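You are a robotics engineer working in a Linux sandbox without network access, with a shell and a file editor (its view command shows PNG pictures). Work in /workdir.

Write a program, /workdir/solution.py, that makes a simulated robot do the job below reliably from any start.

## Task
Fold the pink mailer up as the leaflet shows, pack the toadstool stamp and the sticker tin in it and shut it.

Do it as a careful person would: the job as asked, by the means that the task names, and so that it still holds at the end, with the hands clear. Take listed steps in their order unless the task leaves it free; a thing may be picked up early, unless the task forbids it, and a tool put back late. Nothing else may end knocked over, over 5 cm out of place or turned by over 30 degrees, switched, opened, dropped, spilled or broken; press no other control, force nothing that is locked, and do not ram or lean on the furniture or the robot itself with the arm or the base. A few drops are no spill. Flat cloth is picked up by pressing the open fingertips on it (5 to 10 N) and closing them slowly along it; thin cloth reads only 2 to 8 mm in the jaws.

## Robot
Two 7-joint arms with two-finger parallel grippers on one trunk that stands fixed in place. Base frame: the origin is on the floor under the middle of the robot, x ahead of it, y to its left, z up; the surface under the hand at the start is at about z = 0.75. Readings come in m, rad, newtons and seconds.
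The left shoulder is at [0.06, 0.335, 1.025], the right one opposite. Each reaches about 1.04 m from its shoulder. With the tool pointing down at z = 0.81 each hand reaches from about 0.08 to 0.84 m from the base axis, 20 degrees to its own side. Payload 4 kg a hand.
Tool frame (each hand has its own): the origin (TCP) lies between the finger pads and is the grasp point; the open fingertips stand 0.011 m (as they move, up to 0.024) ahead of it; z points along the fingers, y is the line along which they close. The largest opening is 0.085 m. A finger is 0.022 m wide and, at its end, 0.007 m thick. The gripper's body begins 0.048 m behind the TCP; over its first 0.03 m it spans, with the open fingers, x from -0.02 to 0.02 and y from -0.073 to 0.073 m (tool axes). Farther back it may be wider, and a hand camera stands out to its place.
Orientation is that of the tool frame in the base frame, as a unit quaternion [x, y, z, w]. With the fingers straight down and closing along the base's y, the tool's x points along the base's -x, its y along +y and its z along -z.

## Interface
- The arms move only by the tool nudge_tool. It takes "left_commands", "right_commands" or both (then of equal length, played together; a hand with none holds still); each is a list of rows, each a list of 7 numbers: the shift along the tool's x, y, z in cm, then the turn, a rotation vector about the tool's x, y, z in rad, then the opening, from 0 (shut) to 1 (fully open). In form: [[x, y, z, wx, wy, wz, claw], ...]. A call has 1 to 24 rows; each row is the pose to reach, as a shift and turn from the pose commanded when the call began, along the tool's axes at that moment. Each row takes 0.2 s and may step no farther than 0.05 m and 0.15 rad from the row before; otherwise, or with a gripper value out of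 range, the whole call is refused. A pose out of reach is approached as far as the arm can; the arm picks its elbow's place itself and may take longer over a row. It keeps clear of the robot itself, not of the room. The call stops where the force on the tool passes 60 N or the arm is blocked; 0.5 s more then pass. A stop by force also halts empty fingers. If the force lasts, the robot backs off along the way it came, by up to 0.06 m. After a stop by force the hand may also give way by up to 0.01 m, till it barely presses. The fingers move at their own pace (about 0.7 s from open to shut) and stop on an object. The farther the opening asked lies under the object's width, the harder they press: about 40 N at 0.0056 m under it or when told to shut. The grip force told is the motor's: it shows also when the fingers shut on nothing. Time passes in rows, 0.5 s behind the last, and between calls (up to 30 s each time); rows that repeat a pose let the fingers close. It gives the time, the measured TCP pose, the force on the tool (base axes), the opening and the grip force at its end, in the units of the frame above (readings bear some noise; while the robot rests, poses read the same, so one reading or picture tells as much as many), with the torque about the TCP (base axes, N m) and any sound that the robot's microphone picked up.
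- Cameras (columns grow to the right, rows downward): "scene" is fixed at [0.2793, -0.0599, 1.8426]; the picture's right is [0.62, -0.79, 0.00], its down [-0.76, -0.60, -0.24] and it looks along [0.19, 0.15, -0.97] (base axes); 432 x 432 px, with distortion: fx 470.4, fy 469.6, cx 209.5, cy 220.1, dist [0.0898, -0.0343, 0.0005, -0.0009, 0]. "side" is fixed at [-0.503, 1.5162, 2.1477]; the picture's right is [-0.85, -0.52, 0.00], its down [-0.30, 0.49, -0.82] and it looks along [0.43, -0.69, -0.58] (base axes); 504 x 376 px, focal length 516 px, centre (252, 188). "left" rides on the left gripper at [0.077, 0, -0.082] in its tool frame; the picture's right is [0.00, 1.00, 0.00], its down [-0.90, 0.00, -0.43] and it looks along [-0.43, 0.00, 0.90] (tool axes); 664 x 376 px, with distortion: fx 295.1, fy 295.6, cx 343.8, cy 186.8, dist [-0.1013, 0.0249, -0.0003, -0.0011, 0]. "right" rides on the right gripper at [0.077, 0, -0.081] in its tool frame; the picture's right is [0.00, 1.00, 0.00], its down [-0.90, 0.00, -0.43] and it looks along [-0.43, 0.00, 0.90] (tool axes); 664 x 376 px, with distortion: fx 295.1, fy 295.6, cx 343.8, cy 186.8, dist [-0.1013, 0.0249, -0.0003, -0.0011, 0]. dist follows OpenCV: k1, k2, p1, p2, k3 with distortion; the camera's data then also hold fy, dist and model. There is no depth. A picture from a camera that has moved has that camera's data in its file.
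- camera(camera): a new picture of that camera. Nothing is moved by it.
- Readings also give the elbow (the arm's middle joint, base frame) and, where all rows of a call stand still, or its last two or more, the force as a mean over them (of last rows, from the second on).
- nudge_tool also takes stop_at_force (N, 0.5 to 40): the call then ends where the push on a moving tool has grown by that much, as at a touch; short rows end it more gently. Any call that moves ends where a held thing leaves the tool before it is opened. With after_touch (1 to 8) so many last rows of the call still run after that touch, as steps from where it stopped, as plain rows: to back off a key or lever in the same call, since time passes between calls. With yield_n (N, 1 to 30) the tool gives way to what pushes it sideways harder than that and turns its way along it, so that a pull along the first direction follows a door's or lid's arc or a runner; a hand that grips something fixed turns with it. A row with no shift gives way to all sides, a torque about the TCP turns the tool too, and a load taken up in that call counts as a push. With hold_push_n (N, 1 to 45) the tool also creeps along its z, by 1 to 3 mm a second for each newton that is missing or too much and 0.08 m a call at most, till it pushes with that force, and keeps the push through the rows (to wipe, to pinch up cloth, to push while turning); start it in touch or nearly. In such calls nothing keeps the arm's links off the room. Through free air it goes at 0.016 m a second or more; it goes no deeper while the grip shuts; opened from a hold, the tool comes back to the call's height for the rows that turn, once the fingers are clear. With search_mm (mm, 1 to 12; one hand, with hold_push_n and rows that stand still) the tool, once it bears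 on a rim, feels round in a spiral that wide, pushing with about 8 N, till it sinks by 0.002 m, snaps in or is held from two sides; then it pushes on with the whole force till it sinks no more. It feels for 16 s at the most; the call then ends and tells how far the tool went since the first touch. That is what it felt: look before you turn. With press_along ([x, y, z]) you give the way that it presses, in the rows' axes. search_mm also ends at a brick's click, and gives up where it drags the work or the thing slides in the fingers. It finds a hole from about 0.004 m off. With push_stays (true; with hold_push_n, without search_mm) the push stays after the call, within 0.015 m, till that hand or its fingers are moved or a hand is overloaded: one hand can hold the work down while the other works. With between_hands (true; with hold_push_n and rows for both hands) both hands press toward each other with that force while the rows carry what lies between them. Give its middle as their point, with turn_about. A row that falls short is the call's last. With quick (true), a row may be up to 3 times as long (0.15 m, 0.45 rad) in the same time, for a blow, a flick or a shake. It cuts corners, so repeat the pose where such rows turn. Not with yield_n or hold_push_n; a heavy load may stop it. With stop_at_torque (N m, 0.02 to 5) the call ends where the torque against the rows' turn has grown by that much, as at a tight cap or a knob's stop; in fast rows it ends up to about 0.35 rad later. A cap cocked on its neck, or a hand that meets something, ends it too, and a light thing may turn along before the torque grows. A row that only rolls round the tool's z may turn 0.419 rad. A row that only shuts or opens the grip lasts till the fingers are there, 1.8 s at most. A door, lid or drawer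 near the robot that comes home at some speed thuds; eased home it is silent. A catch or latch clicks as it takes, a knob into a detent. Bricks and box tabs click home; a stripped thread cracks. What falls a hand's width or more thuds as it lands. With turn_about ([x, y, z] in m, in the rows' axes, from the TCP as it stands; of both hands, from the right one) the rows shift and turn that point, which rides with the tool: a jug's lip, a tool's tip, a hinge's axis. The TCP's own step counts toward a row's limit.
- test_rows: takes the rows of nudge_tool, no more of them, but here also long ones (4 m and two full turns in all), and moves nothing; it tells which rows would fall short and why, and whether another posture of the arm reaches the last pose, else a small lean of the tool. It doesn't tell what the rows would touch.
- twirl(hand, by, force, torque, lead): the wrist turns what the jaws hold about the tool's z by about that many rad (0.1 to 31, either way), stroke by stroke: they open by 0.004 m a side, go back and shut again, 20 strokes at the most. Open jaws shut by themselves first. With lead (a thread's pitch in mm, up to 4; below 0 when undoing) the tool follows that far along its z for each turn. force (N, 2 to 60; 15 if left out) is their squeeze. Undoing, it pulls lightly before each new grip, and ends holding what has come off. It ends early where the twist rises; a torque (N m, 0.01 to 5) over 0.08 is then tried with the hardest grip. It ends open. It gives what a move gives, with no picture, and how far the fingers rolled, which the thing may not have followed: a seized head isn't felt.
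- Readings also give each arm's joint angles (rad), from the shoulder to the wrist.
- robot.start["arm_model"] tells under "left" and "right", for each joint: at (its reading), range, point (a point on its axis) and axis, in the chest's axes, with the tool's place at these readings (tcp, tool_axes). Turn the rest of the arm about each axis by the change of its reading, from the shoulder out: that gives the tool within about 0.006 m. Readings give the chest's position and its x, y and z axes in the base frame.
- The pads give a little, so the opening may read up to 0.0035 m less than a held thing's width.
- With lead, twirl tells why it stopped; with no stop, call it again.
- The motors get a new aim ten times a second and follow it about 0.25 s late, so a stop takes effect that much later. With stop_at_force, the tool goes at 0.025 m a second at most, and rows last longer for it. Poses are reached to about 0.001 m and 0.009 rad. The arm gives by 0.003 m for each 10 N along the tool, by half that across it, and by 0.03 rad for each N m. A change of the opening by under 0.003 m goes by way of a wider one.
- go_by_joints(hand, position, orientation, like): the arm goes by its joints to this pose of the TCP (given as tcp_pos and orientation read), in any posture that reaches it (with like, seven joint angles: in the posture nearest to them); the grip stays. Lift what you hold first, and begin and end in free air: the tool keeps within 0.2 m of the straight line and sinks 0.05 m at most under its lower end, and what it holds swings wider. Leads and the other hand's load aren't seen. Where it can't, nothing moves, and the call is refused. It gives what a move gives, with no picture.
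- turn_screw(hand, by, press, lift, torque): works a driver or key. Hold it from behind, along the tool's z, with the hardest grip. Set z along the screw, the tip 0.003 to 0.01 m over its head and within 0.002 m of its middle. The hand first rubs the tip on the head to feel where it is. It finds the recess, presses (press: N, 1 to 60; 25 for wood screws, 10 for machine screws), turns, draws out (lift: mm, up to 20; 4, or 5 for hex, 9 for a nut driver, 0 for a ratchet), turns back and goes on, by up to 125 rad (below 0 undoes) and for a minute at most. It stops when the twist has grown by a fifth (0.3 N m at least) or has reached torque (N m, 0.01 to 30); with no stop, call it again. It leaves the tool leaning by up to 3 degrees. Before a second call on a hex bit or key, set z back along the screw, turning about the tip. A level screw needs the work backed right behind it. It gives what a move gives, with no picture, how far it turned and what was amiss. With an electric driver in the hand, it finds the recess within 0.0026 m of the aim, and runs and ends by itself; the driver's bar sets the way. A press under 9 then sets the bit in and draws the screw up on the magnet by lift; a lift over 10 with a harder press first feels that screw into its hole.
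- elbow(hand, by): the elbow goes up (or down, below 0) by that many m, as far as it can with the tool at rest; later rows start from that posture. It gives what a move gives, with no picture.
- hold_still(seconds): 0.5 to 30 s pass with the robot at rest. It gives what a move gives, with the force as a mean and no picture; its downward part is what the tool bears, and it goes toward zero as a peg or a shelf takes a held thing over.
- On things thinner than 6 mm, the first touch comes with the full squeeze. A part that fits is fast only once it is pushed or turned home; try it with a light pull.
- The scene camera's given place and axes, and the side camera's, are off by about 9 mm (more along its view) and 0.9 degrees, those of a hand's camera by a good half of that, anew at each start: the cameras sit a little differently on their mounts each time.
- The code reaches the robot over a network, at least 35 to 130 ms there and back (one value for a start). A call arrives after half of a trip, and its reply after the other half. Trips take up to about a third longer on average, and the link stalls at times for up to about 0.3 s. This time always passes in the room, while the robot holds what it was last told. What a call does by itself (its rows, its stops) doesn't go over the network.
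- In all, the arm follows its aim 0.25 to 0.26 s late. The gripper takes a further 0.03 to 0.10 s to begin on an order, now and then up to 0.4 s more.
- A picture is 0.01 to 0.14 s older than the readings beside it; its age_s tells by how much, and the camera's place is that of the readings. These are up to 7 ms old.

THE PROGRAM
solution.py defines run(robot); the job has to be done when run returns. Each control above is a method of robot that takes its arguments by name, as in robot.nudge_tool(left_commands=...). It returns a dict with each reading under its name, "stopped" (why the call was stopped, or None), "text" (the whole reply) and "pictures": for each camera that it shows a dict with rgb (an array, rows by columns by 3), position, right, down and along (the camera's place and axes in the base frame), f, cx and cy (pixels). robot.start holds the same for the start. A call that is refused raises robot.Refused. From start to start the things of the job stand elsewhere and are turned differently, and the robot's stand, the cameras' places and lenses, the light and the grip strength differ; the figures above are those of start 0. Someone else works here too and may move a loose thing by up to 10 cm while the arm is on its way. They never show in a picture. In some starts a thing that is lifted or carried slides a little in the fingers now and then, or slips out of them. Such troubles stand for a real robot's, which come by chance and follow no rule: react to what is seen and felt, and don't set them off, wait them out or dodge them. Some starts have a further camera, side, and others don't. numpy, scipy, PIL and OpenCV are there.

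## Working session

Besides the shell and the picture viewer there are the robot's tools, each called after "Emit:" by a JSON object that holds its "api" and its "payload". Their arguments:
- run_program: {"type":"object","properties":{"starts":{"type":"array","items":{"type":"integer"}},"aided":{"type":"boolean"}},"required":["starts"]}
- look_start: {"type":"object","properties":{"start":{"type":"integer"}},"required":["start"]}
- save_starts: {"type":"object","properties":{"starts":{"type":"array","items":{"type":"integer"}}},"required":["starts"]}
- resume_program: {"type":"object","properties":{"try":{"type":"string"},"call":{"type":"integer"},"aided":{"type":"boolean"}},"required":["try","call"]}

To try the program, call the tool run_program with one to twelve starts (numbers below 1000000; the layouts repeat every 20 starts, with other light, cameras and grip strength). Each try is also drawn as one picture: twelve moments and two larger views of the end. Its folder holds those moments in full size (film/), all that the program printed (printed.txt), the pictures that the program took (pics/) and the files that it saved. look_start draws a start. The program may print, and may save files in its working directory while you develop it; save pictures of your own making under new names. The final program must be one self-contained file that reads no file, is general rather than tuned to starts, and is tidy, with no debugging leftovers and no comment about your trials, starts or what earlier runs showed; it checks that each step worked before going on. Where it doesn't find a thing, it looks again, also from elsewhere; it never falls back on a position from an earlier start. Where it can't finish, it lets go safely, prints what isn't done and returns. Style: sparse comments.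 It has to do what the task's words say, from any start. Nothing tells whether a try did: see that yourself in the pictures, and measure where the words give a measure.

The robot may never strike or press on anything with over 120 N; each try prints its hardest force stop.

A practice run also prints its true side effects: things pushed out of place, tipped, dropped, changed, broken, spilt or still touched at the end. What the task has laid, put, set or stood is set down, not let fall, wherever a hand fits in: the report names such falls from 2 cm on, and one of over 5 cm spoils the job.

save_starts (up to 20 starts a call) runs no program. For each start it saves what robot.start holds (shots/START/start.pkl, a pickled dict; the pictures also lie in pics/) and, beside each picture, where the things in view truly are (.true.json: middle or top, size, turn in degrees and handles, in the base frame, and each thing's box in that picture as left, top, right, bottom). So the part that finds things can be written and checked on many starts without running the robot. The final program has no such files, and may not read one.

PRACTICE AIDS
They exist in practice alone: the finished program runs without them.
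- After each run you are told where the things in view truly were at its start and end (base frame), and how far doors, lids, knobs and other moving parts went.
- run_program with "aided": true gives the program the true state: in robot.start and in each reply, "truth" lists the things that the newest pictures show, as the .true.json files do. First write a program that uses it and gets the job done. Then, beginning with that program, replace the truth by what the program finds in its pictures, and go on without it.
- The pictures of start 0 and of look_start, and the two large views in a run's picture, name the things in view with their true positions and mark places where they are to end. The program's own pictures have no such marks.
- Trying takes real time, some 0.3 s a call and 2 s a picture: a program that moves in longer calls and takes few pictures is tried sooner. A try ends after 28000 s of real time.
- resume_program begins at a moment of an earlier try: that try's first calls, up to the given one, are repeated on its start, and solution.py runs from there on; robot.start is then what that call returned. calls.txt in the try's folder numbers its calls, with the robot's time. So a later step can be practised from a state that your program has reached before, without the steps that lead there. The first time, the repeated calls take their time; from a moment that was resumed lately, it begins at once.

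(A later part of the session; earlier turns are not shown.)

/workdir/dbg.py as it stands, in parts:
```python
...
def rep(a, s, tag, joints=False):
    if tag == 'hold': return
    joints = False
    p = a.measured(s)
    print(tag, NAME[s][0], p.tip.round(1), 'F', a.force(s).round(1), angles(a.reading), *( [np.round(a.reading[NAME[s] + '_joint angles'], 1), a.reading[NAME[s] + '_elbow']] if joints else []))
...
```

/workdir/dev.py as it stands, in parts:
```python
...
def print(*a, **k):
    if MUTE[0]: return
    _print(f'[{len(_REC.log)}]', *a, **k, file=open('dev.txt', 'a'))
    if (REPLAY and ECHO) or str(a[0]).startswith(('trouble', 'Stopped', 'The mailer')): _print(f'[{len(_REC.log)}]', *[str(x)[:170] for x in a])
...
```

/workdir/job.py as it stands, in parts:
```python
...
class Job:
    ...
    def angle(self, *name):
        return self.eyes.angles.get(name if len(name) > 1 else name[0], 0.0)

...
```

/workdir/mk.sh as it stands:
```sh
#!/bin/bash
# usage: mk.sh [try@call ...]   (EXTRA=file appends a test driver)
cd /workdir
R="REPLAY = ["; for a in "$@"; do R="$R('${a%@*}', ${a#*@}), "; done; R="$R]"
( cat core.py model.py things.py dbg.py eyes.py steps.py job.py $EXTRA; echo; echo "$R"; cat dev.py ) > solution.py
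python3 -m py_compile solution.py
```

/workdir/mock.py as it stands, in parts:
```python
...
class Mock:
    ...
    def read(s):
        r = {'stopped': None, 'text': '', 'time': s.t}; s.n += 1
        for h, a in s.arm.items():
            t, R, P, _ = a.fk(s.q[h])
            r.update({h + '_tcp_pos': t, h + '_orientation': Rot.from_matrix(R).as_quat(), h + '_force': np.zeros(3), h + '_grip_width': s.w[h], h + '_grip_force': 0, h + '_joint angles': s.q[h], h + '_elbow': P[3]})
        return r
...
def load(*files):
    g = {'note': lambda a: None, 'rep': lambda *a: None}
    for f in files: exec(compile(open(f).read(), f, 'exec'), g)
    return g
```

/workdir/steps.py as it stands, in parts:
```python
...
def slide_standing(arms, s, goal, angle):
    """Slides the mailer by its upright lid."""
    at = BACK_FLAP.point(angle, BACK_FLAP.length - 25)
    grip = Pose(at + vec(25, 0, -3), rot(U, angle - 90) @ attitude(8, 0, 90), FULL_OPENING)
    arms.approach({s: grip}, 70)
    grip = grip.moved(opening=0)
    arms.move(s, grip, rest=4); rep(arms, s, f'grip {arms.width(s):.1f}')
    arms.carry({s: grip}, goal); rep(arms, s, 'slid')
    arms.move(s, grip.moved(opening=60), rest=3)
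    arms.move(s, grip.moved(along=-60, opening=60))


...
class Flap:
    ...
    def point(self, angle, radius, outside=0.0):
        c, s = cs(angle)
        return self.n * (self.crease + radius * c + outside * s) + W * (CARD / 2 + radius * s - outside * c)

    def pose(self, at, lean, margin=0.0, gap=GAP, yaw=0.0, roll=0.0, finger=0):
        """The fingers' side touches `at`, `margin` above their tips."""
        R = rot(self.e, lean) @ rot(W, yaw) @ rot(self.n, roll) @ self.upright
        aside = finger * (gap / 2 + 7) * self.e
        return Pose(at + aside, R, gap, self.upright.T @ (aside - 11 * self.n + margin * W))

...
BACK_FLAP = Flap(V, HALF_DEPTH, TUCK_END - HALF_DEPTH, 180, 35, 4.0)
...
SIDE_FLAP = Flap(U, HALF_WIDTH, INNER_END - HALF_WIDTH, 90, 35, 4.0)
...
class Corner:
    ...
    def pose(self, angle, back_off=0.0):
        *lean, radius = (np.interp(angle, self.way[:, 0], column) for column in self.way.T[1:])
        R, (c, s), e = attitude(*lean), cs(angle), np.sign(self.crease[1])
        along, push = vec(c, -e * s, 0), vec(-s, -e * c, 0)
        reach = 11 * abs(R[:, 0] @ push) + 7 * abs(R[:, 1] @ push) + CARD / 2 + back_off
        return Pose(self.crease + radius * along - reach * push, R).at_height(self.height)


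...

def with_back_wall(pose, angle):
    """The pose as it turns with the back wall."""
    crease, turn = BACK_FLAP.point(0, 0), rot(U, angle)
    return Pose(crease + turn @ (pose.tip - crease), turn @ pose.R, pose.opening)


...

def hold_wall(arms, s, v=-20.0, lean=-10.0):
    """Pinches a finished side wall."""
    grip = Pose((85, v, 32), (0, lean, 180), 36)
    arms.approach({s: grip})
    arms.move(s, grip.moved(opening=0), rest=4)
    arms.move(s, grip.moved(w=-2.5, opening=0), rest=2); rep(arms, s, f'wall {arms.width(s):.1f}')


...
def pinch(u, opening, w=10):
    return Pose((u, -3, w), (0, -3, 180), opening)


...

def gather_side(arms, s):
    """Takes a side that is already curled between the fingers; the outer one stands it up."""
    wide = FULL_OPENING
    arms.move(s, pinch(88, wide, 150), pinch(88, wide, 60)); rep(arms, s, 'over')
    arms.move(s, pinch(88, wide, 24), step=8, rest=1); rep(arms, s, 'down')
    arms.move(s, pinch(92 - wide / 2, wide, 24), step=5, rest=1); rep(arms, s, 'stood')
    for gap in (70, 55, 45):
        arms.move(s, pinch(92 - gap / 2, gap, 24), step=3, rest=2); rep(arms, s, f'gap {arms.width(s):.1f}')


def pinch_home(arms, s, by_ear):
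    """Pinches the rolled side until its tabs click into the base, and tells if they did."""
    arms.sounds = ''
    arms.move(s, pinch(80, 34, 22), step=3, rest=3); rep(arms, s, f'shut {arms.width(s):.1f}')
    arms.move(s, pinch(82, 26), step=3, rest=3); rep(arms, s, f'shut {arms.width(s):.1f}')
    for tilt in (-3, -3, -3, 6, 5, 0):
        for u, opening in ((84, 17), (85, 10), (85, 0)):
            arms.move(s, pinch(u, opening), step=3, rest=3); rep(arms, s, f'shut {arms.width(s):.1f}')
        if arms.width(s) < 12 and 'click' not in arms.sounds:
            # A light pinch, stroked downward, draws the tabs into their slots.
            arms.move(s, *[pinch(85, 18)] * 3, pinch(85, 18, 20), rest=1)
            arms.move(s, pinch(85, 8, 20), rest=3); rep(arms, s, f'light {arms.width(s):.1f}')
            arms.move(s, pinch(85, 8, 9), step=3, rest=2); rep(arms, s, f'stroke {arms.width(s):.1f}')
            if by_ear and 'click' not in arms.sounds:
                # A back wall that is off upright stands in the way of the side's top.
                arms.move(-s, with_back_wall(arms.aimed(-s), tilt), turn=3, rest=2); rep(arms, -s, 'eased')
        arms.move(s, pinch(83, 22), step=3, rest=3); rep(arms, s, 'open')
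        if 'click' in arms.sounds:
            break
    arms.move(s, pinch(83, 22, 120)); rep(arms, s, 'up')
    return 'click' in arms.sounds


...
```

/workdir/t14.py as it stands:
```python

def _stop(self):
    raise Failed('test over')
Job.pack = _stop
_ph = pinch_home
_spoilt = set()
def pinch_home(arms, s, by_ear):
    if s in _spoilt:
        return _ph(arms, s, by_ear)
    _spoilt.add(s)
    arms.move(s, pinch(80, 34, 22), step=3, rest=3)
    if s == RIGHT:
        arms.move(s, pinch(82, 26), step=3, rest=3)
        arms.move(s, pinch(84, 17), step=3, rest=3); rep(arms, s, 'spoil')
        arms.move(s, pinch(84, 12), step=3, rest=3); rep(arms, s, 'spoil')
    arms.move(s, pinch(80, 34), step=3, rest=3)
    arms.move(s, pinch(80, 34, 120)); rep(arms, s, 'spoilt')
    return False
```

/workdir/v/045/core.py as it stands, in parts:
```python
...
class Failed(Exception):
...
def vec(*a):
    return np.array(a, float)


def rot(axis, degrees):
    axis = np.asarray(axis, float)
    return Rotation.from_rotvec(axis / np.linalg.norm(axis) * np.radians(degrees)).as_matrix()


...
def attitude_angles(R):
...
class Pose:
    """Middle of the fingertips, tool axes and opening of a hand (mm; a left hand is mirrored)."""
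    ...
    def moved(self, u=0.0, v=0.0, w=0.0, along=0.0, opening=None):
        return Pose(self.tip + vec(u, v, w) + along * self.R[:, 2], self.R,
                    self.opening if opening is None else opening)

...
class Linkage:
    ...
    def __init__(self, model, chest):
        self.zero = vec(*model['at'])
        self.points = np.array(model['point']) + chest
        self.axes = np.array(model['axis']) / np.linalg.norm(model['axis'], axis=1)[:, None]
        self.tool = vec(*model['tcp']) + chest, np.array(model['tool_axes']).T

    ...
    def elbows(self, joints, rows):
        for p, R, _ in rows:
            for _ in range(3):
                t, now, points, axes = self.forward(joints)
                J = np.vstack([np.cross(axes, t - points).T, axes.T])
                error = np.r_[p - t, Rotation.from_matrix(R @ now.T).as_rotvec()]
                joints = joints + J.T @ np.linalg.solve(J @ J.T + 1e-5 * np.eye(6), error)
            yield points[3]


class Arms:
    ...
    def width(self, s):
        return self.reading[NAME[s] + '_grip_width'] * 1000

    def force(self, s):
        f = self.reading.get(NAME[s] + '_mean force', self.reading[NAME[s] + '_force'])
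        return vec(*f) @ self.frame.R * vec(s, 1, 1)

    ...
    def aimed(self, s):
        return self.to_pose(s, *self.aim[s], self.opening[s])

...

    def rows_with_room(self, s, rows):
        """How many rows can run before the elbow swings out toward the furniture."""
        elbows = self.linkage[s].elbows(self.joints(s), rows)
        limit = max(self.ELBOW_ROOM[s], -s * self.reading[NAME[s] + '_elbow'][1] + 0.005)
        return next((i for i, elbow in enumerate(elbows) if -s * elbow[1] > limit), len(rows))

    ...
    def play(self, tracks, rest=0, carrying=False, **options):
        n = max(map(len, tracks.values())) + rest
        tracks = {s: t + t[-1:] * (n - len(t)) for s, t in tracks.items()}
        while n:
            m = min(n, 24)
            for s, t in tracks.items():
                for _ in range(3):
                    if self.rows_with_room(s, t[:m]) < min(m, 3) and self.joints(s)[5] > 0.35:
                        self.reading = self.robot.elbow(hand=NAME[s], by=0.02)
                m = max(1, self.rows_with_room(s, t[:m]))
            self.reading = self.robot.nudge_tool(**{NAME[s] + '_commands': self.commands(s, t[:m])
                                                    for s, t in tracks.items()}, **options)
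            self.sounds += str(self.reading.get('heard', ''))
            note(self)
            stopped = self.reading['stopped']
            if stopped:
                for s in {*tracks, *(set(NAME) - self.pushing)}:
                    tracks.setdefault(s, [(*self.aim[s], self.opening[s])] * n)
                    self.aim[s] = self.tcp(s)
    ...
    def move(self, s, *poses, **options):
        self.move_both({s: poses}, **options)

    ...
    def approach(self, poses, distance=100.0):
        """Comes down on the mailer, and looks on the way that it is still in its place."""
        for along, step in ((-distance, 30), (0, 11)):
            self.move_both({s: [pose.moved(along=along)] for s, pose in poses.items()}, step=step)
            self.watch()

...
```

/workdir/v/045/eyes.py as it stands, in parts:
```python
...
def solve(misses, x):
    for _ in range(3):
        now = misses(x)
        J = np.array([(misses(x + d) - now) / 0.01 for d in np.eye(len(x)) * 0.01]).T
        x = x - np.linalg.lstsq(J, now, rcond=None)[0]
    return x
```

```bash
cd /workdir && python3 - <<'E'
s=open('steps.py').read()
a=s.index("def gather_side"); b=s.index("def pinch_home")
s=s[:a]+'''def gather_side(arms, s, rest):
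    """Takes a side that is already curled: one finger stands it up, the other presses its inner wall down."""
    def astride_side(angle, w):
        return turned(pinch(67, 50, w), SIDE_FLAP, angle - 90)

    arms.move(s, astride_side(rest - 9, 140), astride_side(rest - 9, 80)); rep(arms, s, 'over')
    arms.move(s, astride_side(rest - 9, 45), step=8); rep(arms, s, 'down')
    arms.move(s, *[astride_side(angle, 45) for angle in np.linspace(rest - 9, 91, 9)], rest=1); rep(arms, s, 'stood')
    arms.move(s, pinch(69, 44, 33), pinch(74, 34, 22), step=3, rest=2); rep(arms, s, f'gap {arms.width(s):.1f}')


'''+s[b:]
a=s.index("def with_back_wall"); b=s.index("def hold_wall")
s=s[:a]+'''def turned(pose, flap, angle):
    """The pose as it turns with a flap."""
    crease, turn = flap.point(0, 0), rot(flap.e, -angle)
    return Pose(crease + turn @ (pose.tip - crease), turn @ pose.R, pose.opening)


def hold_ear(arms, s, wall):
    """Pinches a back ear and presses it down, which holds the back wall upright."""
    grip = turned(Pose((86, 26, 32), (0, -3, 180), 28), BACK_FLAP, max(wall - 75, 0))
    arms.approach({s: grip})
    grip = grip.moved(opening=0)
    arms.move(s, grip, rest=4); rep(arms, s, f'ear {arms.width(s):.1f}')
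    if wall < 85:
        grip = turned(grip, BACK_FLAP, min(86 - wall, 20))
        arms.move(s, grip, turn=3, rest=2)
        for _ in range(2):
            grip = grip.moved(*np.clip((arms.force(s) - 12 * W) * vec(0.5, 0.5, 0.4), -5, 5))
            arms.move(s, grip, rest=3); rep(arms, s, 'pressed')


'''+s[b:]
s=s.replace("with_back_wall(arms.aimed(-s), tilt)","turned(arms.aimed(-s), BACK_FLAP, tilt)")
s=s.replace('''        if arms.width(s) < 12 and 'click' not in arms.sounds:
''','''        if arms.width(s) > 30:
            raise Failed('the side is wedged between the fingers')
        if arms.width(s) < 12 and 'click' not in arms.sounds:
''')
open('steps.py','w').write(s)
j=open('job.py').read()
j=j.replace("gather_side(arms, s)","gather_side(arms, s, self.angle('outer', s))")
open('job.py','w').write(j)
E
EXTRA=t14.py ./mk.sh 045_start88@251; python3 - <<'E'
import sys; sys.path.insert(0,'/workdir')
src=''.join(open(f'/workdir/{f}.py').read() for f in 'core model things dbg eyes steps'.split())
exec(src)
print(BACK_FLAP.e, SIDE_FLAP.e)
p=turned(Pose((86, 26, 32), (0, -3, 180), 28), BACK_FLAP, 11); print(p.tip, attitude_angles(p.R))
p=turned(pinch(67,50,45), SIDE_FLAP, -45); print(p.tip, attitude_angles(p.R))
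E
```

```text
[-1.  0.  0.] [0. 1. 0.]
[86.   20.69 26.19] [ -0. -14. 180.]
[104.    -3.    47.32] [ 44.96  -3.33 178.76]
```

Emit:
{"api": "resume_program", "payload": {"try": "045_start88", "call": 251, "aided": true}}

```text
start 88: the program ran to its end; ended at 592 s after 46 calls; force stops 0; side effects: none; picture: runs/050_start88/film.png
truly, at the start (base frame, m): pink mailer middle [0.47, 0.014, 0.751], turned -59.0 degrees; toadstool stamp middle [0.463, 0.25, 0.759], turned -178.0 degrees; pink mailer inside top [0.473, 0.017, 0.753], turned -59.0 degrees; sticker tin middle [0.489, -0.268, 0.758], turned -115.0 degrees; pink mailer left back ear middle [0.484, 0.149, 0.751], turned to 0.0 degrees (shut 90.0, open 0.0); pink mailer left lid wing middle [0.561, 0.184, 0.751], turned to 0.0 degrees (shut 90.0, open 0.0); pink mailer left inner wall middle [0.376, 0.172, 0.751], turned to 0.0 degrees (shut 90.0, open 0.0); pink mailer left wall top middle [0.393, 0.144, 0.751], turned to 0.0 degrees (shut 90.0, open 0.0); pink mailer left outer wall middle [0.409, 0.116, 0.751], turned to -0.0 degrees (shut 90.0, open 0.0); pink mailer right inner wall middle [0.564, -0.143, 0.751], turned to 0.0 degrees (shut 90.0, open 0.0); pink mailer right front ear middle [0.455, -0.12, 0.751], turned to -0.0 degrees (shut 90.0, open 0.0); pink mailer right wall top middle [0.547, -0.115, 0.751], turned to 0.0 degrees (shut 90.0, open 0.0); pink mailer lid middle [0.611, 0.099, 0.751], turned to -0.0 degrees (shut 90.0, open 0.0); pink mailer back wall middle [0.541, 0.057, 0.751], turned to -0.0 degrees (shut 90.0, open 0.0); pink mailer right outer wall middle [0.53, -0.087, 0.751], turned to -0.0 degrees (shut 90.0, open 0.0); pink mailer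 tuck flap middle [0.678, 0.139, 0.751], turned to -0.0 degrees (shut 90.0, open 0.0)
truly, at the end (base frame, m): pink mailer middle [0.523, 0.069, 0.751], turned -85.0 degrees; toadstool stamp middle [0.463, 0.42, 0.759], turned -177.0 degrees; pink mailer inside top [0.527, 0.069, 0.753], turned -85.0 degrees; sticker tin middle [0.488, -0.354, 0.758], turned -115.0 degrees; pink mailer left lid wing middle [0.576, 0.172, 0.863], turned to 0.0 degrees (shut 90.0, open 0.0); pink mailer left back ear middle [0.548, 0.157, 0.781], turned to 88.2 degrees (shut 90.0, open 0.0); pink mailer left front ear middle [0.485, 0.152, 0.781], turned to 88.1 degrees (shut 90.0, open 0.0); pink mailer right wall top middle [0.532, -0.055, 0.801], turned to 56.5 degrees (shut 90.0, open 0.0); pink mailer left wall top middle [0.512, 0.207, 0.789], turned to 1.2 degrees (shut 90.0, open 0.0); pink mailer left outer wall middle [0.514, 0.18, 0.769], turned to 37.0 degrees (shut 90.0, open 0.0); pink mailer left inner wall middle [0.51, 0.232, 0.81], turned to 1.2 degrees (shut 90.0, open 0.0); pink mailer right inner wall middle [0.53, -0.028, 0.817], turned to 45.0 degrees (shut 90.0, open 0.0); pink mailer lid middle [0.584, 0.074, 0.862], turned to 0.7 degrees (shut 90.0, open 0.0); pink mailer right lid wing middle [0.592, -0.025, 0.863], turned to 0.0 degrees (shut 90.0, open 0.0); pink mailer right outer wall middle [0.531, -0.038, 0.775], turned to 51.1 degrees (shut 90.0, open 0.0); pink mailer right front ear middle [0.498, -0.019, 0.781], turned to 89.2 degrees (shut 90.0, open 0.0)
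truly, parts that move: pink mailer left back ear turns from 90 (shut) to 0 (open) degrees: 0 at the start, 0 to 89.3 on the way, 88.2 at the end; pink mailer left lid wing turns from 90 (shut) to 0 (open) degrees: 0 at the start, 0 to 0 on the way, 0 at the end; pink mailer left inner wall turns from 90 (shut) to 0 (open) degrees: 0 at the start, 0 to 1.3 on the way, 1.2 at the end; pink mailer left wall top turns from 90 (shut) to 0 (open) degrees: 0 at the start, 0 to 1.3 on the way, 1.2 at the end; pink mailer left outer wall turns from 90 (shut) to 0 (open) degrees: -0 at the start, -0 to 40.2 on the way, 37 at the end; pink mailer right inner wall turns from 90 (shut) to 0 (open) degrees: 0 at the start, 0 to 88.4 on the way, 45 at the end; pink mailer right front ear turns from 90 (shut) to 0 (open) degrees: -0 at the start, -0 to 90 on the way, 89.2 at the end; pink mailer right wall top turns from 90 (shut) to 0 (open) degrees: 0 at the start, 0 to 99.1 on the way, 56.5 at the end
replay ('045_start88', 251) 6.200000000000062
[277] trouble when trying to click the right inner wall home: stopped in row 1 (right hand): the arm was blocked (upper arm on something outside); the commanded pose is now the
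[296] Stopped: stopped in row 1 (right hand): the arm was blocked (upper arm on something outside); the commanded pose is now the measured one. Not done: fold the side walls, p
END 523,69 5 t0 bw=86 fw=87 lbe=88 lfe=88 liw=1 low=37 lwt=1 rbe=89 rfe=89 riw=45 row=51 rwt=56 tf=1
```

```bash
cd /workdir && sed -E 's/ (lfe|tf|rbe|rfe|lbe)=-?[0-9]+//g; s/ ear..=[0-9]+//g' runs/050_start88/dev.txt | head -62 | tail -n +4 | cut -c1-150
```

```text
[257] spoil r [81.9 -2.1 13.5] F [-2.1 -1.   5.4] 523,68 4 t0 fw=87 liw=1 low=38 lwt=1 riw=80 row=89 rwt=86
[258] spoil r [83.  -2.2 13.8] F [ 0.2 -1.9  7.7] 523,68 4 t0 fw=87 liw=1 low=38 lwt=1 riw=88 row=89 rwt=80
[260] spoilt r [ 79.3  -2.5 118.5] F [0.  0.3 0.2] 521,70 3 t0 bw=91 liw=1 low=37 lwt=1 riw=45 rwt=57
[266] SEEN 520,70 3 wall-=87 wall+=85 outer+=50 top+=54 inner+=101 outer-=38 1.000
[266] > click the right inner wall home
[271] ear 2.6 l [86.  22.1 26.1] F [-0.2 -0.  -0.2] 521,70 3 t0 bw=86 fw=87 liw=1 low=37 lwt=1
[277]   !! the right upper arm leant on s 
[277]   !! hardest press of base, trunk o 36 N
[277]   !! stops so far 1
[277]   STOP stopped in row 1 (right hand): the arm was blocked (upper arm on something outside); the commanded pose is now the measu
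[277] trouble when trying to click the right inner wall home: stopped in row 1 (right hand): the arm was blocked (upper arm on something outside); the
[281]   !! the right upper arm leant on s 
[281]   !! hardest press of base, trunk o 36 N
[281]   !! stops so far 1
[283]   !! the right upper arm leant on s 
[283]   !! hardest press of base, trunk o 63 N
[283]   !! stops so far 2
[283]   STOP stopped in row 2 (right hand): the arm was blocked (upper arm on something outside); the commanded pose is now the measu
[284]   !! the right upper arm leant on s 
[284]   !! hardest press of base, trunk o 63 N
[284]   !! stops so far 2
[288]   !! the right upper arm leant on s 
[288]   !! hardest press of base, trunk o 63 N
[288]   !! stops so far 2
[292]   !! the right upper arm leant on s 
[292]   !! hardest press of base, trunk o 63 N
[292]   !! stops so far 2
[296]   !! the right upper arm leant on s 
[296]   !! hardest press of base, trunk o 66 N
[296]   !! stops so far 3
[296]   STOP stopped in row 1 (right hand): the arm was blocked (upper arm on something outside); the commanded pose is now the measu
[296] Stopped: stopped in row 1 (right hand): the arm was blocked (upper arm on something outside); the commanded pose is now the measured one. Not do
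[297]   !! the right upper arm leant on s 
[297]   !! hardest press of base, trunk o 66 N
[297]   !! stops so far 4
[297]   STOP stopped in row 5 (right hand): the arm was blocked (upper arm on something outside); the commanded pose is now the measu
```

```bash
cd /workdir && python3 - <<'E'
import pickle, numpy as np, glob
d=pickle.load(open('runs/050_start88/log.pkl','rb'))
for i in range(266,286):
    n,k,r=d['log'][i]
    if n!='camera': print(i+1,n,len(k.get('right_commands',[])),k.get('hand',''),np.round(r['right_joint angles'],2),r['right_elbow'],r['right_tcp_pos'])
for f in sorted(glob.glob('runs/04[15]_start*/log.pkl')):
    d=pickle.load(open(f,'rb'))
    L=[(i+1,n,r) for i,(n,k,r) in enumerate(d['log']) if not isinstance(r,str) and 'right_elbow' in r]
    a=min(L,key=lambda x:x[2]['right_elbow'][1]); b=max(L,key=lambda x:x[2]['left_elbow'][1])
    print(f[5:16],'right',a[0],a[2]['right_elbow'][1],'left',b[0],b[2]['left_elbow'][1],'elbow calls',sum(n=='elbow' for _,n,_ in L))
E
cat coll.py | head -50; sed -n 1,200p mock.py | head -70
```

```text
267 nudge_tool 0  [-0.19  0.67 -0.64  1.18  0.03  1.49  2.48] [0.3123, -0.3851, 1.3516] [0.533, -0.1705, 1.0173]
269 nudge_tool 0  [-0.19  0.67 -0.64  1.18  0.03  1.49  2.48] [0.3123, -0.3851, 1.3516] [0.533, -0.1706, 1.0174]
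271 nudge_tool 0  [-0.19  0.67 -0.64  1.18  0.03  1.49  2.48] [0.3123, -0.3851, 1.3516] [0.533, -0.1706, 1.0174]
272 elbow 0 right [ 0.03  0.6  -0.18  1.19 -0.23  1.52  2.68] [0.2961, -0.3273, 1.3725] [0.5329, -0.1705, 1.0174]
273 nudge_tool 5  [-0.59  0.92 -0.96  1.71 -0.07  0.72  3.06] [0.3293, -0.5214, 1.284] [0.5264, -0.1312, 0.897]
274 elbow 0 right [-0.59  0.92 -0.96  1.71 -0.07  0.72  3.06] [0.3293, -0.5214, 1.284] [0.526, -0.1319, 0.8962]
275 elbow 0 right [-0.59  0.92 -0.96  1.71 -0.07  0.72  3.06] [0.3293, -0.5214, 1.284] [0.5261, -0.1319, 0.8963]
276 elbow 0 right [-0.59  0.92 -0.96  1.71 -0.07  0.72  3.06] [0.3293, -0.5214, 1.284] [0.5261, -0.1319, 0.8962]
277 nudge_tool 1  [-0.59  0.97 -1.01  1.74  0.01  0.65  3.04] [0.3435, -0.5272, 1.2662] [0.5263, -0.117, 0.8838]
278 elbow 0 right [-0.59  0.97 -1.01  1.74  0.01  0.65  3.04] [0.3435, -0.5272, 1.2662] [0.5264, -0.117, 0.8838]
279 elbow 0 right [-0.59  0.97 -1.01  1.74  0.01  0.65  3.04] [0.3435, -0.5272, 1.2662] [0.5264, -0.117, 0.8839]
280 elbow 0 right [-0.59  0.97 -1.01  1.74  0.01  0.65  3.04] [0.3435, -0.5272, 1.2662] [0.5264, -0.117, 0.8839]
281 nudge_tool 1  [-0.59  1.03 -1.02  1.75  0.09  0.61  3.  ] [0.3527, -0.536, 1.2443] [0.5257, -0.116, 0.861]
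282 elbow 0 right [-0.58  1.02 -1.    1.75  0.04  0.61  3.04] [0.352, -0.533, 1.2473] [0.5262, -0.1175, 0.8598]
283 nudge_tool 3  [-0.54  1.09 -1.    1.76  0.16  0.54  2.97] [0.3697, -0.5302, 1.2242] [0.5262, -0.1007, 0.8295]
284 nudge_tool 5  [-0.57  1.1  -1.06  1.76  0.26  0.58  2.89] [0.3712, -0.5374, 1.223] [0.5239, -0.1021, 0.8415]
285 elbow 0 right [-0.56  1.06 -0.98  1.76  0.1   0.56  3.03] [0.3653, -0.5267, 1.2371] [0.5267, -0.1095, 0.8399]
286 elbow 0 right [-0.56  1.06 -0.98  1.76  0.1   0.56  3.03] [0.3646, -0.5275, 1.2341] [0.5266, -0.1094, 0.8397]
041_start62 right 170 -0.4633 left 241 0.5752 elbow calls 7
041_start64 right 71 -0.4698 left 203 0.5699 elbow calls 6
041_start66 right 149 -0.4578 left 169 0.5735 elbow calls 5
041_start70 right 166 -0.4582 left 235 0.5688 elbow calls 5
041_start72 right 163 -0.4578 left 184 0.5772 elbow calls 9
041_start77 right 43 -0.4673 left 190 0.5759 elbow calls 9
041_start78 right 178 -0.4527 left 217 0.5779 elbow calls 9
041_start79 right 43 -0.4685 left 225 0.5739 elbow calls 5
045_start78 right 171 -0.4555 left 192 0.5736 elbow calls 6
045_start80 right 151 -0.4585 left 216 0.5717 elbow calls 7
045_start81 right 116 -0.491 left 202 0.5747 elbow calls 6
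045_start83 right 161 -0.4595 left 181 0.5697 elbow calls 4
045_start85 right 151 -0.4596 left 171 0.5727 elbow calls 6
045_start87 right 168 -0.4626 left 189 0.5728 elbow calls 8
045_start88 right 164 -0.4582 left 184 0.5724 elbow calls 7
045_start91 right 148 -0.4596 left 168 0.5724 elbow calls 5
045_start93 right 170 -0.4614 left 190 0.5714 elbow calls 6
045_start96 right 162 -0.4633 left 227 0.5702 elbow calls 5
045_start97 right 168 -0.4581 left 236 0.5727 elbow calls 7
045_start98 right 171 -0.4566 left 190 0.5731 elbow calls 6
exec(open('core.py').read()); exec(open('model.py').read())
from scipy.spatial import cKDTree
def box(x,y,d,h=4):
    g=[np.linspace(a,b,max(2,int(abs(b-a)/h)+1)) for a,b in (x,y,d)]
    P=np.array(np.meshgrid(*g)).reshape(3,-1).T
    k=np.any([(P[:,i]==g[i][0])|(P[:,i]==g[i][-1]) for i in range(3)],0)
    return P[k]*[1,1,-1]
def cyl(r,d):
    a,z=np.meshgrid(np.linspace(0,6.283,60),np.arange(d[0],d[1],6)); return np.c_[r*np.cos(a.ravel()),r*np.sin(a.ravel()),-z.ravel()]
_c={}
def hand(o):
    o=round(o)
    if o not in _c:
        g=o/2; t=tip_length(o); H={}
        two=lambda *b:np.vstack([p*[1,k,1] for p in b for k in (1,-1)])
        H['pad']=two(box((-11,11),(g,g+7),(0,22),2))
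        H['finger']=two(box((-11,11),(g,g+12),(22,38),3),box((-13.5,13.5),(g,g+22),(38,46)),box((-13.5,13.5),(g,g+33),(46,60)))
        H['link']=two(box((-19.5,19.5),(g/2,48+g*.55),(60,t+58)),box((-19.5,19.5),(0,63+g*.2),(t+58,t+82)))
        H['body']=np.vstack([box((-33,33),(-42,42),(t+70,t+135),6),cyl(46,(t+135,t+310))])
        H['cam']=np.vstack([box((62,97),(-21,21),(t+74,t+108),5),box((40,68),(-45,45),(t+140,t+185),6)])
        _c[o]=H
    return _c[o]
def pts(pose,s):
    return {k:(p@pose.R.T+pose.tip)*[s,1,1] for k,p in hand(pose.opening).items()}
def fill(poly,h=2.5):
    lo,hi=poly[:,:2].min(0),poly[:,:2].max(0)
    G=np.array(np.meshgrid(np.arange(lo[0],hi[0],h),np.arange(lo[1],hi[1],h))).reshape(2,-1).T
    c=poly[:,:2].astype('f4'); G=G[[cv2.pointPolygonTest(c,tuple(map(float,g)),False)>=0 for g in G]]
    E=np.vstack([np.linspace(a,b,int(np.linalg.norm(a-b)/h)+2) for a,b in zip(poly,np.roll(poly,1,0))])
    return np.vstack([np.c_[G,np.full(len(G),1.5)],E])
TREE={n:cKDTree(fill(p[3])) for n,p in PANELS.items()}
def nm(n): return n if isinstance(n,str) else n[0]+''.join('+' if k>0 else '-' for k in n[1:])
def clear(pose,s,angles,lim=10):
    out={}
    for k,P in pts(pose,s).items():
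        if P[:,2].min()<lim and k!='pad': out[k+'/table']=P[:,2].min()
        for n,(R,t) in placements(angles).items():
            d=TREE[n].query((P-t)@R,distance_upper_bound=lim+2)[0].min()-1.5
            if d<lim: out[k+'/'+nm(n)]=d
    return ' '.join(f'{k}:{d:.0f}' for k,d in out.items())
def hands(a,b):
    return cKDTree(np.vstack(list(pts(a,1).values()))).query(np.vstack(list(pts(b,-1).values())))[0].min().round()
import pickle
_st=pickle.load(open('shots/5/start.pkl','rb'))
_L=Linkage(_st['arm_model']['right'],vec(*_st['chest position']))
def joints(pose,x):
    "right-arm joints with the elbow on top"
    A=Arms.__new__(Arms); A.frame=Frame(x,0,0.75); p,R,_=A.from_pose(1,pose)
    w=p-R[:,2]*0.3095-_L.points[1]; q=vec(np.arctan2(w[1],w[0]),.7,0,1.7,0,.8,attitude_angles(pose.R)[2]/57.3-.5)
    for i in range(60):
import sys, pickle, inspect, numpy as np
from scipy.spatial.transform import Rotation as Rot
from ik import Arm
class Mock:
    class Refused(Exception): pass
    def __init__(s, start=5):
        s.start = pickle.load(open(f'shots/{start}/start.pkl', 'rb')); s.t = 0; s.n = 0
        s.arm = {h: Arm(s.start['arm_model'][h], np.array(s.start['chest position'])) for h in ('left', 'right')}
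        s.q = {h: np.array(s.start[h + '_joint angles']) for h in s.arm}; s.w = {h: .085 for h in s.arm}
    def ik(s, h, p, R, q):
        a = s.arm[h]
        for i in range(8):
            t, Rt, P, A = a.fk(q); J = np.vstack([np.cross(A, t - P).T, A.T]); e = np.r_[p - t, Rot.from_matrix(R @ Rt.T).as_rotvec()]
            if np.abs(e).max() < 1e-5: break
            w = np.ones(7)
            for k in range(3):
                dq = (J * w).T @ np.linalg.solve((J * w) @ J.T + 1e-5 * np.eye(6), e)
                bad = (q + dq < a.rng[:, 0] - 1e-4) & (q <= a.rng[:, 0] + 1e-4) | (q + dq > a.rng[:, 1] + 1e-4) & (q >= a.rng[:, 1] - 1e-4)
                if not bad.any(): break
                w[bad] = 0
            q = np.clip(q + np.clip(dq, -.3, .3), *a.rng.T)
        return q, np.abs(e[:3]).max() > .003 or np.abs(e[3:]).max() > .03
    def read(s):
        r = {'stopped': None, 'text': '', 'time': s.t}; s.n += 1
        for h, a in s.arm.items():
            t, R, P, _ = a.fk(s.q[h])
            r.update({h + '_tcp_pos': t, h + '_orientation': Rot.from_matrix(R).as_quat(), h + '_force': np.zeros(3), h + '_grip_width': s.w[h], h + '_grip_force': 0, h + '_joint angles': s.q[h], h + '_elbow': P[3]})
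        return r
    def who(s): return '/'.join(f'{f.function}:{f.lineno}' for f in inspect.stack()[2:][::-1] if f.function not in ('play', 'move', 'move_both', '<module>', 'run', 'raise_elbow', 'who'))[-60:]
    def nudge_tool(s, **k):
        for key, rows in k.items():
            if not key.endswith('commands'): continue
            h = key[:-9]; a = s.arm[h]; t, R, _, _ = a.fk(s.q[h]); Q = []; E = []; short = False; rows = np.array(rows)
            D = np.diff(np.vstack([np.zeros(7), rows]), axis=0); Rs = Rot.from_rotvec(np.vstack([np.zeros(3), rows[:, 3:6]]))
            if np.linalg.norm(D[:, :3], axis=1).max() > 5 or (Rs[:-1].inv() * Rs[1:]).magnitude().max() > .15: print('REFUSED', s.who(), np.linalg.norm(D[:, :3], axis=1).max())
            for r in rows:
                s.q[h], bad = s.ik(h, t + R @ r[:3] / 100, R @ Rot.from_rotvec(r[3:6]).as_matrix(), s.q[h]); short |= bad
                Q.append(s.q[h]); E.append(a.fk(s.q[h])[2][3])
            Q = np.array(Q); E = np.array(E) * [1, 1 if h == 'left' else -1, 1]; s.w[h] = rows[-1, 6] * .0854
            m = [x for x, c in ((f'SHORT', short), (f'q6={Q[:,5].min():.2f}', Q[:, 5].min() < .2), (f'q6={Q[:,5].max():.2f}', Q[:, 5].max() > 1.9), (f'q4={Q[:,3].max():.2f}', Q[:, 3].max() > 2.35), (f'q4={Q[:,3].min():.2f}', Q[:, 3].min() < .45),
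                 (f'q7={abs(Q[:,6]).max():.2f}', abs(Q[:, 6]).max() > 2.9), (f'ey={E[:,1].min():.2f}', E[:, 1].min() < .1), (f'ey={E[:,1].max():.2f}', E[:, 1].max() > .48)) if c]
            if m: print(' ', s.n, h[0], s.who(), *m)
        s.t += .2 * len(rows) + .6
        return s.read()
    def elbow(s, hand, by):
        a = s.arm[hand]; q = s.q[hand]; t, R, P, _ = a.fk(q); z0 = P[3, 2]
        for i in range(200):
            _, _, P, A = a.fk(q); J = np.vstack([np.cross(A, t - P).T, A.T]); n = np.linalg.svd(J)[2][-1]
            g = np.cross(A[:3], P[3] - P[:3])[:, 2] @ n[:3] * np.sign(by)
            if abs(g) < .004 or abs(P[3, 2] - z0) > abs(by): break
            q2 = q + .02 * np.sign(g) * n
            if (q2 < a.rng[:, 0]).any() or (q2 > a.rng[:, 1]).any(): break
            q = s.ik(hand, t, R, q2)[0]
        s.q[hand] = q; s.t += 2; print('  elbow', hand, s.who(), q.round(1)); return s.read()
    def go_by_joints(s, hand, position, orientation, like):
        q = np.array(like, float)
        for i in range(6): q = s.ik(hand, np.array(position), Rot.from_quat(orientation).as_matrix(), q)[0]
        s.q[hand] = q; s.t += 3; return s.read()
def load(*files):
    g = {'note': lambda a: None, 'rep': lambda *a: None}
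    for f in files: exec(compile(open(f).read(), f, 'exec'), g)
    return g
```

```bash
cd /workdir && python3 - <<'E'
import pickle, numpy as np, glob, re
d=pickle.load(open('runs/045_start81/log.pkl','rb'))
print(d['start']['arm_model']['right']['range'])
for i in range(108,120):
    n,k,r=d['log'][i]
    if n!='camera': print(i+1,n,len(k.get('right_commands',[])),k.get('hand',''),np.round(r['right_joint angles'],2),r['right_elbow'],r['right_tcp_pos'])
for f in sorted(glob.glob('runs/04[15]_start*/log.pkl')):
    d=pickle.load(open(f,'rb'))
    txt=[(int(m[1]),m[2]) for m in re.finditer(r'\[(\d+)\] > (.*)',open(f.replace('log.pkl','dev.txt' if '045' in f else 'printed.txt')).read())]
    out={}
    for i,(n,k,r) in enumerate(d['log']):
        if not isinstance(r,str) and 'right_elbow' in r and r['right_elbow'][1]<-0.445:
            st=[t for j,t in txt if j<=i]; st=st[-1] if st else 'survey'
            out[st]=min(out.get(st,(0,)),(r['right_elbow'][1],i+1,round(r['right_joint angles'][6],2)))
    print(f[5:16],out)
E
grep -E "^\[1[01][0-9]\]" runs/045_start81/dev.txt | cut -c1-120
```

```text
[[-3.05433, 3.05433], [-2.19911, 2.19911], [-3.05433, 3.05433], [0.03491, 2.53073], [-3.05433, 3.05433], [-2.04204, 2.04204], [-3.05433, 3.05433]]
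110 nudge_tool 7  [ 0.37  0.42 -0.31  1.71 -0.01  0.88 -0.07] [0.2222, -0.2719, 1.4123] [0.4274, -0.0286, 0.947]
112 nudge_tool 5  [ 0.36  0.39 -0.32  1.7  -0.02  0.92 -0.06] [0.2126, -0.2779, 1.4137] [0.4266, -0.0325, 0.9597]
113 nudge_tool 19  [ 0.42  1.06 -0.45  0.46  0.19  1.7   0.92] [0.3976, -0.1861, 1.2327] [0.6047, 0.0413, 0.9591]
114 nudge_tool 4  [ 0.42  1.06 -0.45  0.47  0.19  1.68  0.92] [0.3987, -0.1865, 1.2287] [0.6048, 0.0421, 0.9534]
115 nudge_tool 2  [ 0.49  1.18 -1.5   0.04  1.27  2.    0.94] [0.4062, -0.1554, 1.1894] [0.6122, 0.0345, 1.011]
116 nudge_tool 11  [-0.39  1.17 -1.79  1.18  0.9   1.8   1.84] [0.4112, -0.491, 1.1949] [0.5316, -0.172, 1.0182]
117 go_by_joints 0 right [-0.22  0.69 -0.7   1.17  0.08  1.5   2.44] [0.3157, -0.3946, 1.3538] [0.535, -0.1721, 1.0181]
118 go_by_joints 0 left [-0.22  0.69 -0.7   1.17  0.08  1.5   2.44] [0.3157, -0.3946, 1.3538] [0.5349, -0.1721, 1.0178]
041_start62 {'fold the right ears in': (-0.4633, 170, 2.6)}
041_start64 {'slide the mailer within reach': (-0.4698, 71, 2.53), 'fold the right ears in': (-0.4604, 183, 2.65)}
041_start66 {'fold the right ears in': (-0.4578, 149, 2.63)}
041_start70 {'fold the right ears in': (-0.4582, 166, 2.6)}
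041_start72 {'survey': (-0.4466, 1, 2.59), 'fold the right ears in': (-0.4578, 163, 2.6)}
041_start77 {'move the sticker tin out of the way': (-0.4673, 43, 2.53), 'fold the right ears in': (-0.4603, 169, 2.56)}
041_start78 {'fold the right ears in': (-0.4527, 178, 2.6)}
041_start79 {'slide the mailer within reach': (-0.4685, 43, 2.52), 'fold the right ears in': (-0.4623, 156, 2.61)}
045_start78 {'fold the right ears in': (-0.4555, 171, 2.57)}
045_start80 {'fold the right ears in': (-0.4585, 151, 2.62)}
045_start81 {'slide the mailer within reach': (-0.491, 116, 1.84), 'fold the right ears in': (-0.4584, 179, 2.56)}
045_start83 {'fold the right ears in': (-0.4595, 161, 2.63)}
045_start85 {'fold the right ears in': (-0.4596, 151, 2.57)}
045_start87 {'fold the right ears in': (-0.4626, 168, 2.56)}
045_start88 {'fold the right ears in': (-0.4582, 164, 2.62)}
045_start91 {'fold the right ears in': (-0.4596, 148, 2.56)}
045_start93 {'fold the right ears in': (-0.4614, 170, 2.6)}
045_start96 {'fold the right ears in': (-0.4633, 162, 2.58)}
045_start97 {'fold the right ears in': (-0.4581, 168, 2.6)}
045_start98 {'fold the right ears in': (-0.4566, 171, 2.6)}
[100] 21 r [12.2 25.6 24. ] F [12.2  5.6 30.2] 408,52 -56 t0 bw=148 lbe=-25 rbe=-25
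[107] SEEN 405,55 -57 wall+=82 ear++=-10 ear-+=-10 1.000
[107] > slide the mailer within reach
[112] grip 3.0 r [ 26.5  81.5 185.9] F [-0.  -0.3 -0.1] 405,55 -57 t0 bw=81 lbe=-10 l=1 rbe=-10
[113] slid r [ 25.3  81.2 185.3] F [0.4 0.  0.9] 517,72 0 t0 bw=80 lbe=-10 rbe=-10 tf=1
```

```bash
cd /workdir && python3 - <<'E'
s=open('steps.py').read()
s=s.replace("return turned(pinch(67, 50, w), SIDE_FLAP, angle - 90)","return turned(Pose((66, -3, w), (0, -3, min(90 + angle, 180)), 50), SIDE_FLAP, angle - 90)")
s=s.replace("rest - 9","rest - 7")
s=s.replace("arms.move(s, grip.moved(along=-60, opening=60))","arms.move(s, grip.moved(u=80, along=-30, opening=60))")
open('steps.py','w').write(s)
c=open('core.py').read()
c=c.replace("""        self.zero = vec(*model['at'])
""","""        self.zero = vec(*model['at'])
        self.low, self.high = np.array(model['range']).T
""")
c=c.replace("""                J = np.vstack([np.cross(axes, t - points).T, axes.T])
                error = np.r_[p - t, Rotation.from_matrix(R @ now.T).as_rotvec()]
                joints = joints + J.T @ np.linalg.solve(J @ J.T + 1e-5 * np.eye(6), error)
            yield points[3]
""","""                J = np.vstack([np.cross(axes, t - points).T, axes.T]) * free
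                error = np.r_[p - t, Rotation.from_matrix(R @ now.T).as_rotvec()]
                joints = joints + J.T @ np.linalg.solve(J @ J.T + 1e-5 * np.eye(6), error)
                free &= (self.low < joints) & (joints < self.high)
                joints = np.clip(joints, self.low, self.high)
            yield points[3]
""").replace("""        for p, R, _ in rows:
            for _ in range(3):
""","""        for p, R, _ in rows:
            free = np.ones(7, bool)
            for _ in range(3):
""")
open('core_new.py','w').write(c)
E
cat > /tmp/pe.py <<'E'
import pickle, numpy as np, glob, sys
G=[]
for f in ('core.py','core_new.py'):
    g={}; exec(open('/workdir/'+f).read(),g); G.append(g)
from scipy.spatial.transform import Rotation as Rot
for f in ['runs/050_start88/log.pkl','runs/045_start81/log.pkl','runs/041_start64/log.pkl','runs/041_start77/log.pkl','runs/045_start93/log.pkl']:
    d=pickle.load(open('/workdir/'+f,'rb')); prev=d['start']; err=[]
    L=[{h:g['Linkage'](prev['arm_model'][h],np.array(prev['chest position'])) for h in('left','right')} for g in G]
    for i,(n,k,r) in enumerate(d['log']):
        if isinstance(r,str) or 'right_elbow' not in r: continue
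        if n=='nudge_tool' and not r['stopped']:
            for h in ('left','right'):
                if h+'_commands' in k:
                    p0=np.array(prev[h+'_tcp_pos']); R0=Rot.from_quat(prev[h+'_orientation']).as_matrix()
                    rows=[(p0+R0@np.array(c[:3])/100,R0@Rot.from_rotvec(c[3:6]).as_matrix(),0) for c in k[h+'_commands']]
                    e=[list(l[h].elbows(np.array(prev[h+'_joint angles']),rows))[-1][1]-r[h+'_elbow'][1] for l in L]
                    if max(map(abs,e))>0.015: err.append((i+1,h[0],r[h+'_elbow'][1],*np.round(e,3).tolist()))
        prev=r
    print(f,err)
E
python3 /tmp/pe.py
```

```text
runs/050_start88/log.pkl [(158, 'r', -0.166, 0.031, 0.019), (187, 'l', 0.3952, -0.246, -0.246), (190, 'l', 0.5134, 0.025, 0.025), (273, 'r', -0.5214, 0.094, -0.002)]
runs/045_start81/log.pkl [(174, 'r', -0.1613, 0.015, 0.015), (186, 'r', -0.4058, -0.025, -0.025), (205, 'l', 0.3962, -0.246, -0.246), (208, 'l', 0.5158, 0.025, 0.025), (292, 'l', 0.487, -0.025, -0.025)]
runs/041_start64/log.pkl [(177, 'r', -0.1714, 0.027, 0.016), (206, 'l', 0.3949, -0.223, -0.223), (209, 'l', 0.5034, 0.033, 0.033), (379, 'r', -0.391, 0.017, 0.017)]
runs/041_start77/log.pkl [(54, 'l', 0.3527, -0.017, -0.017), (163, 'r', -0.155, 0.024, 0.009), (175, 'r', -0.4005, -0.026, -0.026), (194, 'l', 0.3103, -0.017, -0.017), (287, 'l', 0.487, -0.019, -0.019), (391, 'r', -0.2638, -0.022, -0.022), (433, 'r', -0.1004, -0.025, -0.025)]
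runs/045_start93/log.pkl [(57, 'l', 0.4657, -0.048, -0.048), (164, 'r', -0.1641, 0.022, 0.014), (176, 'r', -0.4059, -0.024, -0.024), (193, 'l', 0.3963, -0.223, -0.223), (196, 'l', 0.5052, 0.036, 0.036)]
```

```bash
cd /workdir && mv core_new.py core.py && python3 - <<'E'
c=open('core.py').read()
c=c.replace("def rows_with_room(self, s, rows):","def rows_with_room(self, s, rows, extra=0.0):")
c=c.replace("limit = max(self.ELBOW_ROOM[s], ","limit = max(self.ELBOW_ROOM[s] + extra, ")
c=c.replace("""                m = max(1, self.rows_with_room(s, t[:m]))
""","""                if not self.rows_with_room(s, t[:1], 0.07):
                    raise Failed('the elbow would swing out too far')
                m = max(1, self.rows_with_room(s, t[:m]))
""")
open('core.py','w').write(c)
E
EXTRA=t14.py ./mk.sh 045_start88@251
```

```text
(no output)
```

Emit:
{"api": "resume_program", "payload": {"try": "045_start88", "call": 251, "aided": true}}

```text
start 88: the program ran to its end; ended at 753 s after 132 calls; force stops 0; side effects: none; picture: runs/051_start88/film.png
truly, at the start (base frame, m): pink mailer middle [0.47, 0.014, 0.751], turned -59.0 degrees; toadstool stamp middle [0.463, 0.25, 0.759], turned -178.0 degrees; pink mailer inside top [0.473, 0.017, 0.753], turned -59.0 degrees; sticker tin middle [0.489, -0.268, 0.758], turned -115.0 degrees; pink mailer left back ear middle [0.484, 0.149, 0.751], turned to 0.0 degrees (shut 90.0, open 0.0); pink mailer left lid wing middle [0.561, 0.184, 0.751], turned to 0.0 degrees (shut 90.0, open 0.0); pink mailer left inner wall middle [0.376, 0.172, 0.751], turned to 0.0 degrees (shut 90.0, open 0.0); pink mailer left wall top middle [0.393, 0.144, 0.751], turned to 0.0 degrees (shut 90.0, open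 0.0); pink mailer left outer wall middle [0.409, 0.116, 0.751], turned to -0.0 degrees (shut 90.0, open 0.0); pink mailer right inner wall middle [0.564, -0.143, 0.751], turned to 0.0 degrees (shut 90.0, open 0.0); pink mailer right front ear middle [0.455, -0.12, 0.751], turned to -0.0 degrees (shut 90.0, open 0.0); pink mailer right wall top middle [0.547, -0.115, 0.751], turned to 0.0 degrees (shut 90.0, open 0.0); pink mailer lid middle [0.611, 0.099, 0.751], turned to -0.0 degrees (shut 90.0, open 0.0); pink mailer back wall middle [0.541, 0.057, 0.751], turned to -0.0 degrees (shut 90.0, open 0.0); pink mailer right outer wall middle [0.53, -0.087, 0.751], turned to -0.0 degrees (shut 90.0, open 0.0); pink mailer tuck flap middle [0.678, 0.139, 0.751], turned to -0.0 degrees (shut 90.0, open 0.0)
truly, at the end (base frame, m): pink mailer middle [0.523, 0.071, 0.751], turned -87.0 degrees; toadstool stamp middle [0.463, 0.42, 0.759], turned -177.0 degrees; pink mailer inside top [0.527, 0.071, 0.753], turned -87.0 degrees; sticker tin middle [0.488, -0.354, 0.758], turned -115.0 degrees; pink mailer left lid wing middle [0.572, 0.172, 0.863], turned to 0.0 degrees (shut 90.0, open 0.0); pink mailer right lid wing middle [0.582, -0.025, 0.863], turned to -0.0 degrees (shut 90.0, open 0.0); pink mailer tuck flap middle [0.578, 0.074, 0.94], turned to 0.9 degrees (shut 90.0, open 0.0); pink mailer right wall top middle [0.527, -0.014, 0.812], turned to 73.7 degrees (shut 90.0, open 0.0); pink mailer left wall top middle [0.519, 0.156, 0.811], turned to 81.7 degrees (shut 90.0, open 0.0); pink mailer left outer wall middle [0.519, 0.159, 0.781], turned to 89.6 degrees (shut 90.0, open 0.0); pink mailer right outer wall middle [0.528, -0.017, 0.781], turned to 89.8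 degrees (shut 90.0, open 0.0); pink mailer left back ear middle [0.549, 0.157, 0.78], turned to 89.5 degrees (shut 90.0, open 0.0); pink mailer right inner wall middle [0.527, -0.01, 0.783], turned to 105.3 degrees (shut 90.0, open 0.0); pink mailer left inner wall middle [0.519, 0.152, 0.783], turned to 97.5 degrees (shut 90.0, open 0.0); pink mailer right back ear middle [0.557, -0.013, 0.78], turned to 89.5 degrees (shut 90.0, open 0.0); pink mailer lid middle [0.577, 0.074, 0.862], turned to -0.7 degrees (shut 90.0, open 0.0)
truly, parts that move: pink mailer left back ear turns from 90 (shut) to 0 (open) degrees: 0 at the start, 0 to 92.8 on the way, 89.5 at the end; pink mailer left lid wing turns from 90 (shut) to 0 (open) degrees: 0 at the start, 0 to 0 on the way, 0 at the end; pink mailer left inner wall turns from 90 (shut) to 0 (open) degrees: 0 at the start, 0 to 98.8 on the way, 97.5 at the end; pink mailer left wall top turns from 90 (shut) to 0 (open) degrees: 0 at the start, 0 to 98.9 on the way, 81.7 at the end; pink mailer left outer wall turns from 90 (shut) to 0 (open) degrees: -0 at the start, -0 to 90.4 on the way, 89.6 at the end; pink mailer right inner wall turns from 90 (shut) to 0 (open) degrees: 0 at the start, 0 to 110.8 on the way, 105.3 at the end; pink mailer right front ear turns from 90 (shut) to 0 (open) degrees: -0 at the start, -0 to 111.8 on the way, 89.5 at the end; pink mailer right wall top turns from 90 (shut) to 0 (open) degrees: 0 at the start, 0 to 99.1 on the way, 73.7 at the end
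replay ('045_start88', 251) 6.200000000000062
[383] Stopped: test over. Not done: pack the stamp and the tin, shut the lid.
END 523,71 3 t0 bw=90 fw=91 lbe=90 lfe=90 liw=98 low=90 lwt=82 rbe=90 rfe=90 riw=105 row=90 rwt=74
```

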